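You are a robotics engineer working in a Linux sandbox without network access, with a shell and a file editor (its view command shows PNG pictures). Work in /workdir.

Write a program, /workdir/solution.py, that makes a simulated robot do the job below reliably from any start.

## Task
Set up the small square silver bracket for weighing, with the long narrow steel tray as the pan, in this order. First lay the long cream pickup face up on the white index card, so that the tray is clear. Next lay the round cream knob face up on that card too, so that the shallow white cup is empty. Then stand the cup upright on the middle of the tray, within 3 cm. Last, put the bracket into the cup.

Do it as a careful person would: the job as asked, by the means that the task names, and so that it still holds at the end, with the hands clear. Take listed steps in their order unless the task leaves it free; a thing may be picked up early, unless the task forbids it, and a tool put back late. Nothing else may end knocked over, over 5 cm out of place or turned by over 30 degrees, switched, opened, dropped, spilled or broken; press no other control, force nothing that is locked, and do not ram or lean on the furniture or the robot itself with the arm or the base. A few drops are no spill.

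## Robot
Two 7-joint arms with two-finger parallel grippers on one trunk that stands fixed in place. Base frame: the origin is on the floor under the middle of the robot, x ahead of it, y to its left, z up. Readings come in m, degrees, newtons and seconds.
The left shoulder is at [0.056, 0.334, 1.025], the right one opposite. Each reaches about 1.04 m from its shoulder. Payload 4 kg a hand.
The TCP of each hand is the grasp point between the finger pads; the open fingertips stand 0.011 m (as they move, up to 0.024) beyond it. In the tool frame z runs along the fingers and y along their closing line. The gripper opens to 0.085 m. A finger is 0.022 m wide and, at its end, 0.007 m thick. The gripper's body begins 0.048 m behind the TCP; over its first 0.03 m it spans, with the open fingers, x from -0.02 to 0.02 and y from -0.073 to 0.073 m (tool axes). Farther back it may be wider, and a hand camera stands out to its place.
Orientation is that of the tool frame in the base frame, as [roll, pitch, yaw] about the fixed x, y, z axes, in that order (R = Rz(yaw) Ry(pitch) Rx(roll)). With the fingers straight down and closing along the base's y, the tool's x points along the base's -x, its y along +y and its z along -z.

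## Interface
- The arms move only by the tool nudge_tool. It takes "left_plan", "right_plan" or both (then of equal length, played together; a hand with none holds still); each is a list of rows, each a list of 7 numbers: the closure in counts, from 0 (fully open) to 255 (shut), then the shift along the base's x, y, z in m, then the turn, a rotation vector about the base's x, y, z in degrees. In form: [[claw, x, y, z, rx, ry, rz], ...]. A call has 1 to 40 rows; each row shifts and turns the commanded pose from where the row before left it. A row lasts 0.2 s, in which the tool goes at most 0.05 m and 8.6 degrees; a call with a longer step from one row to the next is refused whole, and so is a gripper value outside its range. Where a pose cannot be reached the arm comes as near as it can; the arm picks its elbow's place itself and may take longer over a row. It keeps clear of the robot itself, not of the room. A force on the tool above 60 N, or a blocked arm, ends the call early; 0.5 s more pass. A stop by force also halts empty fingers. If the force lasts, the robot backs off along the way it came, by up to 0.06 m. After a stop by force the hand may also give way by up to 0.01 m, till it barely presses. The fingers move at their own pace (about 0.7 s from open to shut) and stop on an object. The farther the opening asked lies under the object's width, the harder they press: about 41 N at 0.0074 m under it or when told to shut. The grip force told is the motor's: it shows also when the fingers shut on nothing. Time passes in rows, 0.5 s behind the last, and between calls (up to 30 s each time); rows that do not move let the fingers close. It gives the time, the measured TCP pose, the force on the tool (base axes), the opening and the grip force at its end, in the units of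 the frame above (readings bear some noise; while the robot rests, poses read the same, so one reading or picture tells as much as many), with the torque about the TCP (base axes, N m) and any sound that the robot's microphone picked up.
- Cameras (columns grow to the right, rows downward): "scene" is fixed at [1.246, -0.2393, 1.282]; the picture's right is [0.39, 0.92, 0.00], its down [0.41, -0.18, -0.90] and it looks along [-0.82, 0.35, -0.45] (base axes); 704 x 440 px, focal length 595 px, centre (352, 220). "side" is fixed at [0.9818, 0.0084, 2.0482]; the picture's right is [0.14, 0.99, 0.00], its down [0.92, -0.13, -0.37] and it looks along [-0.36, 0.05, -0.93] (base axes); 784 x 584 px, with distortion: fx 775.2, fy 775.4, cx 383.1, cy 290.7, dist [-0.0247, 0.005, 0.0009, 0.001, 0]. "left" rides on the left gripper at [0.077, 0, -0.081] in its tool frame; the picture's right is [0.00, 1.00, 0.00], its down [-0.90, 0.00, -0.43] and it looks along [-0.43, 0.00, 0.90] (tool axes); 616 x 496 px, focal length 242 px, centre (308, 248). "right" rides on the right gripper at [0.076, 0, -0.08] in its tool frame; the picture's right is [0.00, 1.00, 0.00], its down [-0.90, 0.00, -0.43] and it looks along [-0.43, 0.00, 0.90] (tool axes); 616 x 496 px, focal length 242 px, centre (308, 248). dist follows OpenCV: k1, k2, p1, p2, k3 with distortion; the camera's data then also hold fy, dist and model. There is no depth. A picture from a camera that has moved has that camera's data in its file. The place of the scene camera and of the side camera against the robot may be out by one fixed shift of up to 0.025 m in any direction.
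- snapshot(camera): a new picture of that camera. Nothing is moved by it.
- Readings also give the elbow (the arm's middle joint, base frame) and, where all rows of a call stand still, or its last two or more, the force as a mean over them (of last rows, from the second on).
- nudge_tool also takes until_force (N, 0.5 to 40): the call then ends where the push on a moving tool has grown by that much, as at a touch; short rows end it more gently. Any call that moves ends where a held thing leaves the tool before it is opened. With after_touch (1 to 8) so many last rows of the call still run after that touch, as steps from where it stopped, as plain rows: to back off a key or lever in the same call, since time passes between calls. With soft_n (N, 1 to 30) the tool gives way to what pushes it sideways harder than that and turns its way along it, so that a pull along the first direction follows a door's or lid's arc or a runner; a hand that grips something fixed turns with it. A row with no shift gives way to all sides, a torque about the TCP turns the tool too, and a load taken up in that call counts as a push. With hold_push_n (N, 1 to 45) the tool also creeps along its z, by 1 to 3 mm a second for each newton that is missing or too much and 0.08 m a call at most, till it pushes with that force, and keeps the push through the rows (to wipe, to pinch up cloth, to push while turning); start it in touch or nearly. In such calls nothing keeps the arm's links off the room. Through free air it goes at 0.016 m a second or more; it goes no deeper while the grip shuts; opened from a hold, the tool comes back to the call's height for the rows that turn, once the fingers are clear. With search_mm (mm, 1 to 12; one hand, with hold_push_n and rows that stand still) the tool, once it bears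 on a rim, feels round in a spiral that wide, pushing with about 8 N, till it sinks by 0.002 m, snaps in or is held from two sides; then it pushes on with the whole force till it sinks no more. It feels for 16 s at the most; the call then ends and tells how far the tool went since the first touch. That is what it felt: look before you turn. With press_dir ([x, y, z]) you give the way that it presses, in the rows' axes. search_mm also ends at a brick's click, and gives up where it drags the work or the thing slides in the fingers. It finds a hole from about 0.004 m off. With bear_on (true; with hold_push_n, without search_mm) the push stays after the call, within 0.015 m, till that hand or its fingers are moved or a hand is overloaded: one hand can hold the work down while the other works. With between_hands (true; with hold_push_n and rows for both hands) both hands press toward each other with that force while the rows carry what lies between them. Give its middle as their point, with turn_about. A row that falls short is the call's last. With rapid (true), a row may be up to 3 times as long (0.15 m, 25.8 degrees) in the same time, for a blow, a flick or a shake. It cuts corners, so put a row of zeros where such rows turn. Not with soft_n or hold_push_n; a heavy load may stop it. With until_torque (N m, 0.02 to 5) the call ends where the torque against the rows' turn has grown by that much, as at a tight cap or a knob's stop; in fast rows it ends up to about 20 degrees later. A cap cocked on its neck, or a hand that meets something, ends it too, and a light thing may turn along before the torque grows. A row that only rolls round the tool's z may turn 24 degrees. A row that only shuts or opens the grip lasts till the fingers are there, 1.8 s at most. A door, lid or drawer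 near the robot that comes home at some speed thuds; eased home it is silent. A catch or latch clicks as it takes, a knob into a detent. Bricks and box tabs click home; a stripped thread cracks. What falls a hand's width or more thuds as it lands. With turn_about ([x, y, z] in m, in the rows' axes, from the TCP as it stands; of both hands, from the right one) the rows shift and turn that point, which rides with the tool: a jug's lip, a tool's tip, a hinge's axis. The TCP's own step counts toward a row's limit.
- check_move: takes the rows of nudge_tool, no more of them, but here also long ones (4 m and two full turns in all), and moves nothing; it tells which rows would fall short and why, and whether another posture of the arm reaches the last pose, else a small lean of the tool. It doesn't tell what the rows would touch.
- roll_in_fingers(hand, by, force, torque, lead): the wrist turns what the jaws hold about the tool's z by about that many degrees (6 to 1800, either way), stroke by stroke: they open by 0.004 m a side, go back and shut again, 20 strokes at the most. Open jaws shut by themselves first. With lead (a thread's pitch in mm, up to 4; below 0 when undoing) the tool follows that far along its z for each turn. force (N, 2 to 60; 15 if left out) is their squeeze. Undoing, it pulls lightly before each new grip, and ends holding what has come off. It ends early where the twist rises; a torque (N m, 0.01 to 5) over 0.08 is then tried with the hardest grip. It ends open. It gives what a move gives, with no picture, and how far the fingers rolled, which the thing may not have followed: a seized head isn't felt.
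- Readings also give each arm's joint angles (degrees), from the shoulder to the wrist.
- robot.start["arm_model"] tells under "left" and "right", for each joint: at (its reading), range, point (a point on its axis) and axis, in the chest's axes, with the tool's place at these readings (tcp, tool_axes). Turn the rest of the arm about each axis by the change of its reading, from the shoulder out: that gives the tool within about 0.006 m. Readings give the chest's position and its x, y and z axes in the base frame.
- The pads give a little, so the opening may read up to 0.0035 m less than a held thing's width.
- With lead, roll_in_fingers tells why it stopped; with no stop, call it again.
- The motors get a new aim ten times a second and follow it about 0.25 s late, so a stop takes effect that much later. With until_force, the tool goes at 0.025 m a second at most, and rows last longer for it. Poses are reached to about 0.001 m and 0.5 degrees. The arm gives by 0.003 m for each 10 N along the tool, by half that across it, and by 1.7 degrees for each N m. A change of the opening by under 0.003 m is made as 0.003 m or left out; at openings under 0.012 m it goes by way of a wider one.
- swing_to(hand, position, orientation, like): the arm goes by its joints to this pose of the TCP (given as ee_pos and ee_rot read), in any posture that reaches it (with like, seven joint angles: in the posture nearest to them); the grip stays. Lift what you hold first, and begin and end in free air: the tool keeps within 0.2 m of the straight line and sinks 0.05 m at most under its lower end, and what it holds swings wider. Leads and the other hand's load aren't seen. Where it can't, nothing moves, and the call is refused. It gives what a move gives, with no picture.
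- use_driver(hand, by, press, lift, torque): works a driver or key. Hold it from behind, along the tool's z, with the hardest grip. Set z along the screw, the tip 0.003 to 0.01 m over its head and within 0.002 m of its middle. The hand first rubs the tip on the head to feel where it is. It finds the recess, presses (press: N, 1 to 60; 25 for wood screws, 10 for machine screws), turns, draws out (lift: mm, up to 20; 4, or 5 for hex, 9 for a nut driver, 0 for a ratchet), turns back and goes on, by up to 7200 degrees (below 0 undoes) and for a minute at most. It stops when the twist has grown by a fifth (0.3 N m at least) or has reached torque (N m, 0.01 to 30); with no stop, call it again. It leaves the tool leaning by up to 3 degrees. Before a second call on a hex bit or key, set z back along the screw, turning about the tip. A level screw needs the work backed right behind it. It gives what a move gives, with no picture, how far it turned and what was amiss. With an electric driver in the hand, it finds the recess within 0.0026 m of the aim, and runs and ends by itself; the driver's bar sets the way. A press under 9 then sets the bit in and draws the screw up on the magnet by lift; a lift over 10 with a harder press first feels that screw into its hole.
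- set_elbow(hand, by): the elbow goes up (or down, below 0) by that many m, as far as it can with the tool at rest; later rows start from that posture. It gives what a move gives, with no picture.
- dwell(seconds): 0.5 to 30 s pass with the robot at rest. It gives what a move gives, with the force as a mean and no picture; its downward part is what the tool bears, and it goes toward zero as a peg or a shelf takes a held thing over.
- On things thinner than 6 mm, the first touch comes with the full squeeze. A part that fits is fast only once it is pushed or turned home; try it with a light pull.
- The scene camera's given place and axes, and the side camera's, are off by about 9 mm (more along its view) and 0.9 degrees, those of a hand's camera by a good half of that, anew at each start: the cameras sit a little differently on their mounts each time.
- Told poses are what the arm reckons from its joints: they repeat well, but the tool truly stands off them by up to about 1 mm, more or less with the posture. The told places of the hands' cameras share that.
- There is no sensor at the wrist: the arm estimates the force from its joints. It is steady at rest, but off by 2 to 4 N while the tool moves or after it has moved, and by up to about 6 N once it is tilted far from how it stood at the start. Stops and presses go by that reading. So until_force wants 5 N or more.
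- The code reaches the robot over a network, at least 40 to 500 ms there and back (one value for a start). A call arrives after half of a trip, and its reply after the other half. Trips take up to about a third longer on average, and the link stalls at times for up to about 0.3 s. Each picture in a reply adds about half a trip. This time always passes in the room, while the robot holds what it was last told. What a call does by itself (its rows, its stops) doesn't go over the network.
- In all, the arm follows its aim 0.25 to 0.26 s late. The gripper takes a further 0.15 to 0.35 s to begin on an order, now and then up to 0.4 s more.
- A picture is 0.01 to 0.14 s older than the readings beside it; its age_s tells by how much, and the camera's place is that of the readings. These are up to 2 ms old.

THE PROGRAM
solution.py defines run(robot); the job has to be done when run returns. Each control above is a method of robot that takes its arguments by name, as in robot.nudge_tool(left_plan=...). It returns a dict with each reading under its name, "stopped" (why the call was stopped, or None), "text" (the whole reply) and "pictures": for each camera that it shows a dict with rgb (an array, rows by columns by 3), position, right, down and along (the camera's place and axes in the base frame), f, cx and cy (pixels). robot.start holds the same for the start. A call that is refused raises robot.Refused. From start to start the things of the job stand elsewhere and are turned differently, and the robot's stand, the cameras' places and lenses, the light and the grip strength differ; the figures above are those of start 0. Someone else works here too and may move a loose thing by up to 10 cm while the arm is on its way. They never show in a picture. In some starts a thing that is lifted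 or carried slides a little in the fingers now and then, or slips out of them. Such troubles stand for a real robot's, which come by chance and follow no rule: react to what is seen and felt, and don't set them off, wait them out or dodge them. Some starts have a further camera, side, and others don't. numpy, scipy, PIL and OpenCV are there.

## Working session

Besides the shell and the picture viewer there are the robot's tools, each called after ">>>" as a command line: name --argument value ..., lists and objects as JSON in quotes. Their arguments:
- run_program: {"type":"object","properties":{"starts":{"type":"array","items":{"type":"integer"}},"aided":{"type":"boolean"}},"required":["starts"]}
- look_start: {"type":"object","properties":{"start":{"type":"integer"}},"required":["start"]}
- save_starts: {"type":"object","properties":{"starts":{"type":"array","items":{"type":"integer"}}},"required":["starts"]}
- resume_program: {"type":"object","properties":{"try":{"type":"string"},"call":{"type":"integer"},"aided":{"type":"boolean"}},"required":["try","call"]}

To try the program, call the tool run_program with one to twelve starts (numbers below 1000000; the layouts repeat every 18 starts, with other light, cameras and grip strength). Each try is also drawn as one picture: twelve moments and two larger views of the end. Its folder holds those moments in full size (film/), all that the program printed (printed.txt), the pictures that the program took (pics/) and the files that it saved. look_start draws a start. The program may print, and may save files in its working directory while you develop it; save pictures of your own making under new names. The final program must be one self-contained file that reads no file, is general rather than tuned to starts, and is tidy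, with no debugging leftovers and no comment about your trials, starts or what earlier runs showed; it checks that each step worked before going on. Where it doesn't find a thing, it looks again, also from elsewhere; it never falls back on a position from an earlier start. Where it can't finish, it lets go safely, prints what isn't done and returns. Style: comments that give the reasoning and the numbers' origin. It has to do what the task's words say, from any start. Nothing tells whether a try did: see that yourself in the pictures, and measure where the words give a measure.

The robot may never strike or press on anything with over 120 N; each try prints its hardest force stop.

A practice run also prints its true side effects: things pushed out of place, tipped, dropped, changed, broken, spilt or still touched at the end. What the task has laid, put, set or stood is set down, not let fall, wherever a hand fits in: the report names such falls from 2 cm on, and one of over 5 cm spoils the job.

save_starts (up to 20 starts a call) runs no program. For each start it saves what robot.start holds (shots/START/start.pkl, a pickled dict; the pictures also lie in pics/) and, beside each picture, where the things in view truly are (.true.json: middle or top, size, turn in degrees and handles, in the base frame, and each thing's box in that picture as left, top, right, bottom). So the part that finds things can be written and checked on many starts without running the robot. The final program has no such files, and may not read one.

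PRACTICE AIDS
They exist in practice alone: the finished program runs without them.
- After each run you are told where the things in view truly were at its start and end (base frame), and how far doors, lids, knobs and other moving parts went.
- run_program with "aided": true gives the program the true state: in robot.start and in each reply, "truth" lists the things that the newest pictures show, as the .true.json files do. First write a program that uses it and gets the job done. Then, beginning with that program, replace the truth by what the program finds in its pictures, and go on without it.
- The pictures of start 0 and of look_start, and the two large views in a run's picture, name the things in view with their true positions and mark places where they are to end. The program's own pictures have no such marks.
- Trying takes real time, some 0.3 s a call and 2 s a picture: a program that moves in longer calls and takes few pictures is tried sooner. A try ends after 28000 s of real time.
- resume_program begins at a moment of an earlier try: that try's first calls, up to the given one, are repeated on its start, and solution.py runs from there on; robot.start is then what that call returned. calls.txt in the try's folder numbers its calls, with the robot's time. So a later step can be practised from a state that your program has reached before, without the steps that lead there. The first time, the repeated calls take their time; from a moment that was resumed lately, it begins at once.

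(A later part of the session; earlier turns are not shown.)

```bash
cd /workdir && sed -n 1154,1668p solution.py
```

```text
# ------------------------------------------------------------------ the job

STEPS = {"pickup": "lay the pickup face up on the card",
         "knob": "lay the knob face up on the card",
         "cup": "stand the cup on the middle of the tray",
         "bracket": "put the bracket into the cup"}
GOES_TO = {"pickup": "card", "knob": "card", "cup": "tray", "bracket": "cup"}
MOST_MOVES = 24         # four are needed if all goes well
MOST_SEARCHES = 3       # in a row, for a thing that is not found

# Nearer than this to the cup's middle, the bracket leaves the fingers no room.
BESIDE_CUP = CUP_RADIUS + 0.035

# Poses of the left hand (x, y, z, heading, lean); the right one mirrors them.
# They stay about as high as the hands start. Wide turns and leans let the
# calibration tell a camera's shift from its tilt and from the bench's height.
ROUND_OF_VIEWS = ((0.62, 0.22, 1.08, 0, 25), (0.66, 0.16, 1.02, -70, 25),
                  (0.66, 0.22, 1.00, -10, 5), (0.66, 0.20, 1.02, 70, 15),
                  (0.60, 0.18, 1.02, -10, 45), (0.50, 0.24, 1.06, 0, 25))
MORE_VIEWS = ((0.60, 0.34, 1.00, 20, 30), (0.68, 0.30, 0.98, -40, 20), (0.66, 0.15, 0.98, 20, 30))
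PARKED = (0.48, 0.42, 1.08, 0, 10)
CLOSE_LEANS = (25, 10, 40)      # at 25 degrees a hand's camera looks straight down


def mirrored_poses(x, y, z, heading, lean, middle=0.0):
    return {hand: Pose(np.array([x, middle + side * y, z]), side * heading, lean)
            for hand, side in SIDE.items()}


def nearest(spots, distance):
    """The 40 spots with the least distance, of which 20 cm count as a slight drawback."""
    spots = [replace(spot, cost=distance(spot.xy) / 0.2) for spot in spots]
    return sorted(spots, key=lambda spot: spot.cost)[:40]


class Job:
    def __init__(self, robot):
        self.arms = Arms(robot)
        self.mishaps = (Trouble, robot.Refused)
        self.reach = {hand: Reach(robot.start, hand) for hand in HANDS}
        self.scene = Scene()
        self.planner = Planner(self.scene, self.reach)
        self.held = None        # (hand, grip) while the fingers may have something
        self.just_slid = False

    # ---- looking

    def views_from(self, poses):
        views = []
        for pose in poses:
            self.arms.go(mirrored_poses(*pose))
            views += [self.arms.view(hand) for hand in HANDS]
        return views

    def prepare(self):
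        """Bring the arms into their working posture, calibrate, and find the things."""
        arms, scene, views = self.arms, self.scene, []
        self.take_posture()
        for poses in (ROUND_OF_VIEWS, MORE_VIEWS):
            views += self.views_from(poses)
            arms.mount, scene.bench, agreeing = calibrate(views)
            if agreeing >= 100:     # a sound calibration has several hundred
                break
        else:
            raise Trouble("the bench could not be made out in the pictures")
        scene.survey(views)
        # Pictures give the bench's height to 2 mm, which shifts all places by as
        # much. A touch gives it to 0.5 mm, and as the fingers will meet it.
        touches = [z for z in map(self.touch_bench, HANDS) if z and abs(z - scene.bench) < 0.005]
        if touches:
            arms.mount, scene.bench, _ = calibrate(views, float(np.mean(touches)))
            scene.survey(views)

    def touch_bench(self, hand):
        """The height at which the fingertips meet a bare spot, or None."""
        grip = pinch("bracket", lean=15, width=0.02, toe=0.0, contact=0.002)
        cost, spot, heading = self.planner.stance(hand, grip, self.handy_spots(grip.kind, [hand]))
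        if cost == math.inf:
            return None
        pose = grip.pose(spot.xy, spot.base, heading)
        with contextlib.suppress(*self.mishaps):
            self.travel(hand, pose.back(HOVER))
            self.arms.claw[hand] = claw_counts(grip.width)
            self.arms.go({hand: pose.up(0.01)}, 0.01)
            if self.arms.feel(hand, pose.up(-0.01)):
                return self.arms.pose(hand).tcp[2] - grip.tcp[2]
        return None

    def overview(self):
        """Find all things anew from above. For what is missing, look closely where
        it was last and into the vessels, and then from all around."""
        scene = self.scene
        self.raise_hands()
        x, y = np.clip(np.mean([thing.xy for thing in scene.things.values()] or [BENCH_MIDDLE], 0),
                       (0.56, -0.1), (0.76, 0.1))
        scene.survey(self.views_from([(x - 0.09, 0.19, 1.06, 0, 25, y),
                                      (x - 0.14, 0.16, 1.00, -10, 40, y)]))
        for kind in KINDS:
            places = [scene.things.get(kind)] + [vessel for vessel, _ in scene.rests(kind)]
            for place, lean in itertools.product(filter(None, places), CLOSE_LEANS):
                if kind in scene.missing:
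                    scene.search([kind], self.close_view(place.xy, lean))
        # Seen aslant, a knob on its side may pass for an upright one, a pickup for a faint one.
        if "pickup" in scene.missing or scene.things["pickup"].rating < ENOUGH["pickup"] + CLEAR:
            self.inspect("pickup")
        self.inspect("knob")
        if scene.missing:
            self.raise_hands()
            scene.search(scene.missing, self.views_from(ROUND_OF_VIEWS + MORE_VIEWS))
        if "bracket" in scene.missing:
            self.inspect("bracket")     # it may have landed on its edge

    def close_view(self, xy, lean):
        """A view of a place from 20 cm off, or no view if that is out of reach.
        Glare differs with the lean."""
        hand = min(HANDS, key=lambda hand: np.linalg.norm(xy - self.reach[hand].shoulder[:2]))
        pose = Pose(at_height(xy, self.scene.bench + 0.04), float(self.reach[hand].bearing(xy)),
                    lean).back(HOVER)
        if self.reach[hand].spare(pose.tcp, pose.axes[:, 2]) >= 0:
            with contextlib.suppress(*self.mishaps):
                self.travel(hand, pose)
                return [self.arms.view(hand)]
        return []

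    def inspect(self, kind):
        """Look down on a thing to tell which way up it lies, and once more if it
        turns out to lie elsewhere."""
        if kind not in self.scene.things:
            return
        xy = self.scene.things[kind].xy
        for _ in range(3):
            thing = self.scene.likeliest(
                kind, [view for lean in CLOSE_LEANS for view in self.close_view(xy, lean)], xy)
            off, xy = np.linalg.norm(thing.xy - xy), thing.xy
            if off < 0.02:
                break
        if thing.rating >= ENOUGH[thing.form]:
            self.scene.note(thing)

    def sees(self, kind, hand):
        """Find a thing anew with a hand that is near it; False if it does not show."""
        thing = self.scene.find(kind, [self.arms.view(hand)])
        if thing:
            self.scene.note(thing)
        return bool(thing)

    # ---- what is asked

    def done(self, kind):
        things = self.scene.things
        if {kind, GOES_TO[kind]} & self.scene.missing:
            return False
        thing, place = things[kind], things[GOES_TO[kind]]
        if kind == "cup":
            # Half of the 3 cm along the tray; across it the cup has to span both rims.
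            return bool(np.all(np.abs(place.local(thing.xy)) < (0.015, 0.008)))
        if kind == "bracket":
            return place.outside(thing.xy) < -CUP_WALL - 0.005
        return thing.form == kind and place.outside(thing.rim()).max() < 0

    def next_step(self):
        return next((kind for kind in STEPS if not self.done(kind)), None)

    def spots(self, kind):
        """The places where a thing may end, for the planner to choose from."""
        place = self.scene.things[GOES_TO[kind]]
        base = self.scene.base_at(kind, place.xy)
        if kind == "bracket":
            return [Spot(place.xy, base)]
        if kind == "cup":
            # With the hand square to the tray, its camera sees both of the tray's ends.
            return [Spot(place.xy, base, place.yaw + 90 + turn, (turn / 30) ** 2)
                    for turn in range(-60, 61, 15)]
        if kind == "pickup":
            # Along the card in one half of it, which leaves the other half to the
            # knob. The far half is better, as the hands lean in from the near one.
            spots = [Spot(place.world((u, v)), place.base, place.yaw + turn,
                          0.3 * (place.world((u, v))[0] < place.xy[0]) + abs(turn) / 20)
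                     for u in (-0.008, 0.008) for v in (-0.014, 0.014) for turn in (-10, 0, 10)]
            # Where the reach calls for it, aslant toward one end.
            spots += [Spot(place.world((u, 0)), place.base, place.yaw + turn, 0.5 + abs(turn) / 25)
                      for u in (-0.018, 0.018) for turn in (-40, -25, 25, 40)]
        else:
            spots = [Spot(place.world((u, v)), place.base, None, 10 * math.hypot(u, v))
                     for u in np.linspace(-0.036, 0.036, 7) for v in np.linspace(-0.018, 0.018, 5)]

        def room(spot):
            edge = spot.xy + footprint(kind, spot.yaw or 0.0)
            return min((other.outside(edge).min() for other in self.scene.others(kind)), default=1)

        return [spot for spot in spots if room(spot) > 0.005]

    def spots_aside(self, kind, away_from):
        """The nearest bare places that keep well clear of another thing, even if
        that has been moved."""
        clear = MOVED + np.max(SHAPES[kind][0])
        spots = [spot for spot in self.scene.bare_spots(kind)
                 if np.linalg.norm(spot.xy - away_from.xy) > clear]
        return nearest(spots, lambda xy: np.linalg.norm(xy - self.scene.things[kind].xy))

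    def handy_spots(self, kind, hands):
        """The bare places about 0.6 m from a shoulder, where any lean is in reach."""
        shoulders = np.array([self.reach[hand].shoulder[:2] for hand in hands])
        return nearest(self.scene.bare_spots(kind),
                       lambda xy: abs(np.linalg.norm(xy - shoulders, axis=1) - 0.6).min())

    # ---- moving

    def raise_hands(self, height=0.1):
        """Lift low hands to a height over the bench at which their tips clear all things."""
        for hand in HANDS:
            pose = self.arms.pose(hand)
            missing = self.scene.bench + height - pose.tcp[2]
            if missing > 0.005:
                # Drawing back a little keeps a stretched arm within its reach.
                self.arms.shift(hand, pose.back(0.02).up(missing), 0.02)
            self.arms.claw[hand] = 0

    def take_posture(self):
        """Bring the arms into their working posture, from which wide turns at a steep
        lean can lead them astray. A swing may dip by 5 cm, so they go up first."""
        self.raise_hands(0.16)
        for hand in HANDS * 2:      # twice, as one arm may be in the other's way at first
            with contextlib.suppress(*self.mishaps):
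                self.arms.swing(hand, mirrored_poses(*ROUND_OF_VIEWS[0])[hand])

    def travel(self, hand, pose):
        """Take one empty hand to a pose above the things and park the other."""
        self.raise_hands()
        other, = set(HANDS) - {hand}
        parked = mirrored_poses(*PARKED)[other]
        if np.linalg.norm(self.arms.pose(other).tcp - parked.tcp) > 0.02:
            self.arms.go({other: parked})
        self.arms.go({hand: pose})

    def pick(self, plan):
        """Take hold of the plan's thing, looking at it twice on the way down."""
        arms, scene, hand, grip, kind = self.arms, self.scene, plan.hand, plan.grip, plan.grip.kind

        def aim():
            thing, heading = scene.things[kind], plan.pick_heading
            if grip.form not in ROUND:
                # The bracket is so nearly square that its long side may be mistaken.
                heading += wrap(thing.yaw - grip.yaw - heading, 90)
            return grip.pose(thing.xy, thing.base, heading)

        def look():
            expected = scene.things[kind].xy
            if grip.form in FALLEN:
                return      # it can't be made out from here
            # Glare may hide a thing from here as well. If it has still been found at
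            # its place after one such attempt, the grip has to tell.
            if not self.sees(kind, hand) and not retry:
                raise Trouble(f"the {kind} is not seen where it was")
            if np.linalg.norm(scene.things[kind].xy - expected) > 0.012:
                self.planner.failed.remove(plan)    # no fault of the plan's
                raise Trouble(f"the {kind} has been moved")

        retry = bool(self.planner.failures(kind))
        self.planner.failed.append(plan)            # till the grip holds
        self.travel(hand, aim().back(HOVER))
        look()
        # Stop 12 mm over the thing and its neighbours, for a last look.
        thing = scene.things[kind]
        over = max(scene.ground(thing.xy, kind, 0.04), thing.top) + 0.012 - thing.base - grip.toe
        arms.claw[hand] = claw_counts(grip.opening)
        arms.go({hand: aim().back(over / math.cos(math.radians(grip.lean)))}, 0.012)
        arms.fingers(hand, grip.opening)
        look()

        goal = aim()
        # The bracket is too thin for a computed height, so feel for what it lies on.
        if arms.feel(hand, goal.back(-0.012) if grip.form == "bracket" else goal):
            # The tips swing forward as they close, and would drag what they press on.
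            lifted = arms.pose(hand).up(tip_reach(grip.width) - tip_reach(grip.opening) + 0.0008)
            if lifted.tcp[2] - goal.tcp[2] > max(grip.depth, 0.002):
                raise Trouble(f"the fingers met something on their way down to the {kind}")
            arms.shift(hand, lifted)
        elif grip.form == "bracket":
            raise Trouble("the fingers felt no bench around the bracket")
        self.held = hand, grip
        arms.fingers(hand, grip.width - 0.008)      # 8 mm under gives the full squeeze
        self.check_grip()
        self.planner.failed.remove(plan)

    def check_grip(self):
        hand, grip = self.held
        # The pads give, so the opening may read up to 3.5 mm less than the width.
        if not -0.004 < self.arms.opening(hand) - grip.width < 0.005:
            raise Trouble(f"the {grip.kind} is not squarely between the fingers")

    def carry(self, spot, heading):
        """Take the held thing to above a spot."""
        hand, grip = self.held
        start = self.arms.pose(hand)
        path = self.planner.route(hand, grip, start, grip.pose(spot.xy, spot.base, heading))
        self.arms.go_along({hand: start.line_to(path[0], start.rows_to(path[0], 0.008)) + path})
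        self.check_grip()
        self.scene.things[grip.kind] = Thing(grip.form, spot.xy, heading + grip.yaw,
                                             path[-1].tcp[2] - grip.tcp[2])

    def carry_to(self, spots):
        """Carry the held thing to the best of the spots; None if none is in reach."""
        cost, spot, heading = self.planner.stance(*self.held, spots)
        if cost == math.inf:
            return None
        self.carry(spot, heading)
        return spot

    def set_down(self, spot):
        """Lower the held thing till it rests, let go, and see that it lies there."""
        (hand, grip), things = self.held, self.scene.things
        pose = self.arms.pose(hand)
        # Aim up to 2 mm too low, so that it surely rests; the arm gives that much at
        # 6 N. The fingertips stay 1 mm clear, or they would drag as they open.
        lower = min(0.002, grip.toe - 0.001)
        self.arms.feel(hand, pose.up(spot.base + grip.tcp[2] - lower - pose.tcp[2]))
        self.let_go()
        things[grip.kind] = replace(things[grip.kind], base=spot.base)
        if grip.form in FALLEN or not self.sees(grip.kind, hand):
            raise Trouble(f"the {grip.kind} is not seen upright where it was set down")

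    def let_go(self):
        hand, grip = self.held
        self.arms.fingers(hand, max(grip.opening, self.arms.opening(hand) + GAP))
        self.held = None
        self.arms.shift(hand, self.arms.pose(hand).back(HOVER))
        self.arms.fingers(hand, WIDEST)

    def put_down_here(self):
        """After trouble: lower whatever the fingers may hold till it rests, and let go."""
        if self.held:
            hand, grip = self.held
            pose, things = self.arms.pose(hand), self.scene.things
            things[grip.kind] = replace(
                things[grip.kind], xy=(pose.tcp - turned(grip.tcp, pose.heading)[0])[:2])
            if self.arms.opening(hand) > grip.width - 0.004:
                self.arms.feel(hand, pose.up(self.scene.bench + grip.tcp[2] - pose.tcp[2]))
            self.let_go()

    def deliver(self, spot):
        """Set the held thing down on its place, following that if it has been moved."""
        (hand, grip), scene = self.held, self.scene
        kind, place = grip.kind, GOES_TO[grip.kind]
        for _ in range(3):
            old = scene.things[place]
            new = scene.find(place, [self.arms.view(hand).behind([scene.things[kind]])])
            if new is None:
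                break
            scene.things[place] = new
            if not all(map(self.done, itertools.takewhile(kind.__ne__, STEPS))):
                break       # an earlier step has come undone with it
            if np.abs(new.outside(old.rim())).max() < 0.004:
                self.set_down(spot)
                return
            spot = self.carry_to(self.spots(kind))
            if spot is None:
                break
        spot = self.carry_to(self.spots_aside(kind, old))
        if spot:
            self.set_down(spot)
        raise Trouble(f"the {place} is not seen where it was")

    def need(self, *kinds):
        for kind in kinds:
            if kind in self.scene.missing:
                raise Trouble(f"the {kind} has not been found")

    def take(self, plan, kind):
        if plan is None:
            raise Trouble(f"no hand can take the {kind} where it has to go")
        self.pick(plan)
        self.held = plan.hand, plan.grip.landed
        self.carry(plan.spot, plan.place_heading)

    def set_aside(self, kind, spots):
        self.need(kind)
        plan = self.planner.direct(self.scene.things[kind], spots)
        self.take(plan, kind)
        self.set_down(plan.spot)

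    def room_for_knob(self):
        """Where the knob has come too near the cup's wall for leaning fingers, which
        may be so from 15 mm off the middle: the place to slide it to. Else None."""
        self.need("knob", "cup")
        knob, cup = self.scene.things["knob"], self.scene.things["cup"]
        cramped = 0.015 < np.linalg.norm(knob.xy - cup.xy) < CUP_RADIUS
        return Spot(cup.xy, knob.base) if cramped else None

    def room_for_bracket(self):
        """Where the bracket has fallen so near the tray's wall that the fingers can't
        get at its bent edges: the place to slide it to. Else None."""
        self.need("bracket")
        bracket, tray = self.scene.things["bracket"], self.scene.things["tray"]
        along, across = tray.local(bracket.xy)
        if bracket.base == tray.top and not self.planner.failures("bracket"):
            return None     # on top of the wall it is free to be gripped
        if tray.outside(bracket.xy) < 0:
            # On the middle line, halfway between the cup and the tray's end.
            xy = tray.world((math.copysign(0.115, along), 0))
            cramped = abs(across) > 0.008 or abs(wrap(bracket.yaw - tray.yaw, 180)) > 45
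        else:
            # Outside it may lean steeply on the wall, so a grip comes first if one fits.
            xy = tray.world((along, math.copysign(TRAY_HALF[1] + 0.045, across)))
            plan = self.planner.direct(bracket, [Spot(xy, bracket.base)])
            cramped = (tray.outside(bracket.xy) < 0.025 and plan and plan.cost > CRAMPED
                       and self.scene.ground(xy, "bracket", 0.025) == self.scene.bench)
        return Spot(xy, bracket.base, tray.yaw) if cramped else None

    def leaning_bracket(self):
        """Where the bracket has fallen against the pickup: how it must be leaning on that.
        It is then hardly seen, or seen nearer than it could lie flat. Else None."""
        bracket, pickup = self.scene.things.get("bracket"), self.scene.things["pickup"]
        # The place of a slip is known to about 25 mm; lying flat takes at least 10 mm.
        near = 0.025 if "bracket" in self.scene.missing else 0.008
        if bracket is None or pickup.outside(bracket.xy) > near:
            return None
        along, across = pickup.local(bracket.xy)
        # With its top on the cover's edge, its middle is about 5 mm off that.
        xy = pickup.world((along, math.copysign(COVER_HALF[1] + 0.005, across)))
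        return Thing("tipped bracket", xy, pickup.yaw, pickup.base)

    def slide(self, kind, spot):
        """Draw a thing to a spot under the shut fingertips, as one does a coin."""
        self.just_slid = True
        # Their edge bears best on the thin bracket, while the knob needs them flat on top.
        vessel, leans = ("tray", (15, 25, 35)) if kind == "bracket" else ("cup", (0, 5, 10))
        arms, thing, vessel = self.arms, self.scene.things[kind], self.scene.things[vessel]
        # Press 6 mm off its middle, on the spot's side of the wall, on which it may be leaning.
        offsets = [(0, 0)] + [turn2(vessel.yaw + turn) @ (0.006, 0) for turn in range(0, 360, 30)]
        xy = (min if vessel.outside(spot.xy) < 0 else max)(thing.xy + offsets, key=vessel.outside)
        height = thing.top - thing.base
        presses = [pinch(kind, lean, 0.0, height, height, yaw=yaw, gap=0.0)
                   for lean in leans for yaw in (0, 45, 90, 135)]
        plan = self.planner.direct(replace(thing, form=kind, xy=xy), [spot], presses)
        if plan is None:
            raise Trouble(f"no hand can slide the {kind} clear of the {vessel.kind}'s wall")
        hand, start = plan.hand, plan.grip.pose(xy, thing.base, plan.pick_heading)
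        self.travel(hand, start.back(HOVER))
        arms.fingers(hand, 0.0)
        arms.go({hand: start.up(vessel.top - vessel.base)}, 0.012)
        if arms.feel(hand, start.up(-0.008)):
            heading = plan.pick_heading if spot.yaw is None else plan.place_heading
            end = plan.grip.pose(spot.xy, spot.base, heading)
            arms.follow(arms.lines({hand: end.up(arms.pose(hand).tcp[2] - end.tcp[2])}, 0.004),
                        hold_push_n=TOUCH, press_dir=[0, 0, -1])
        arms.shift(hand, arms.pose(hand).back(HOVER))
        self.overview()

    def attempt(self, kind):
        """One move toward a step's goal."""
        things = self.scene.things
        self.need(GOES_TO[kind])
        place, bracket = things[GOES_TO[kind]], things.get("bracket")
        # A bracket that has fallen beside the cup or under it can't be got at. So the
        # cup makes way for it, and it is cleared off before the cup comes back.
        apart = np.linalg.norm(bracket.xy - place.xy) if bracket else math.inf
        in_the_way = kind == "cup" and apart < BESIDE_CUP + 0.01 and not self.done("bracket")
        # A thing that leans on a wall may not slide, so sliding and gripping take turns.
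        may_slide, self.just_slid = not self.just_slid, False
        if kind == "bracket" and apart < BESIDE_CUP:
            self.set_aside("cup", self.spots_aside("cup", bracket))
        elif kind == "bracket" and self.leaning_bracket():
            self.scene.note(self.leaning_bracket())
            self.set_aside(kind, self.handy_spots(kind, HANDS))
        elif (kind == "bracket" or in_the_way) and may_slide and self.room_for_bracket():
            self.slide("bracket", self.room_for_bracket())
        elif kind == "knob" and may_slide and self.room_for_knob():
            self.slide("knob", self.room_for_knob())
        elif in_the_way:
            self.set_aside("bracket", self.spots_aside("bracket", place))
        elif kind in things and things[kind].form in FALLEN:
            self.set_aside(kind, self.handy_spots(kind, HANDS))
        else:
            self.need(kind)
            plan, final = self.planner.best(things[kind], self.spots(kind))
            self.take(plan, kind)
            (self.deliver if final else self.set_down)(plan.spot)

    def work(self):
        """Always do the first step that does not hold, till a fresh look shows all done."""
        look_first, searches = bool(self.scene.missing), 0
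        for _ in range(MOST_MOVES):
            try:
                if look_first or self.next_step() is None:
                    self.overview()
                    searches = searches + 1 if self.scene.missing else 0
                    if self.next_step() is None or searches > MOST_SEARCHES:
                        return
                look_first = False
                self.attempt(self.next_step())
            except self.mishaps as mishap:
                print(f"Looking again: {mishap}")
                self.put_down_here()
                self.take_posture()
                look_first = True

    def finish(self):
        """Let go of anything still held, take the hands clear, and tell how it stands."""
        with contextlib.suppress(*self.mishaps):
            self.put_down_here()
            self.raise_hands()
            self.arms.go(mirrored_poses(*PARKED))
        left = [words for kind, words in STEPS.items() if not self.done(kind)]
        print("Not done: " + "; ".join(left) if left else "All four steps are done.")


def run(robot):
    job = Job(robot)
    try:
        job.prepare()
        job.work()
    except job.mishaps as mishap:
        print(f"Giving up: {mishap}")
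    job.finish()
```

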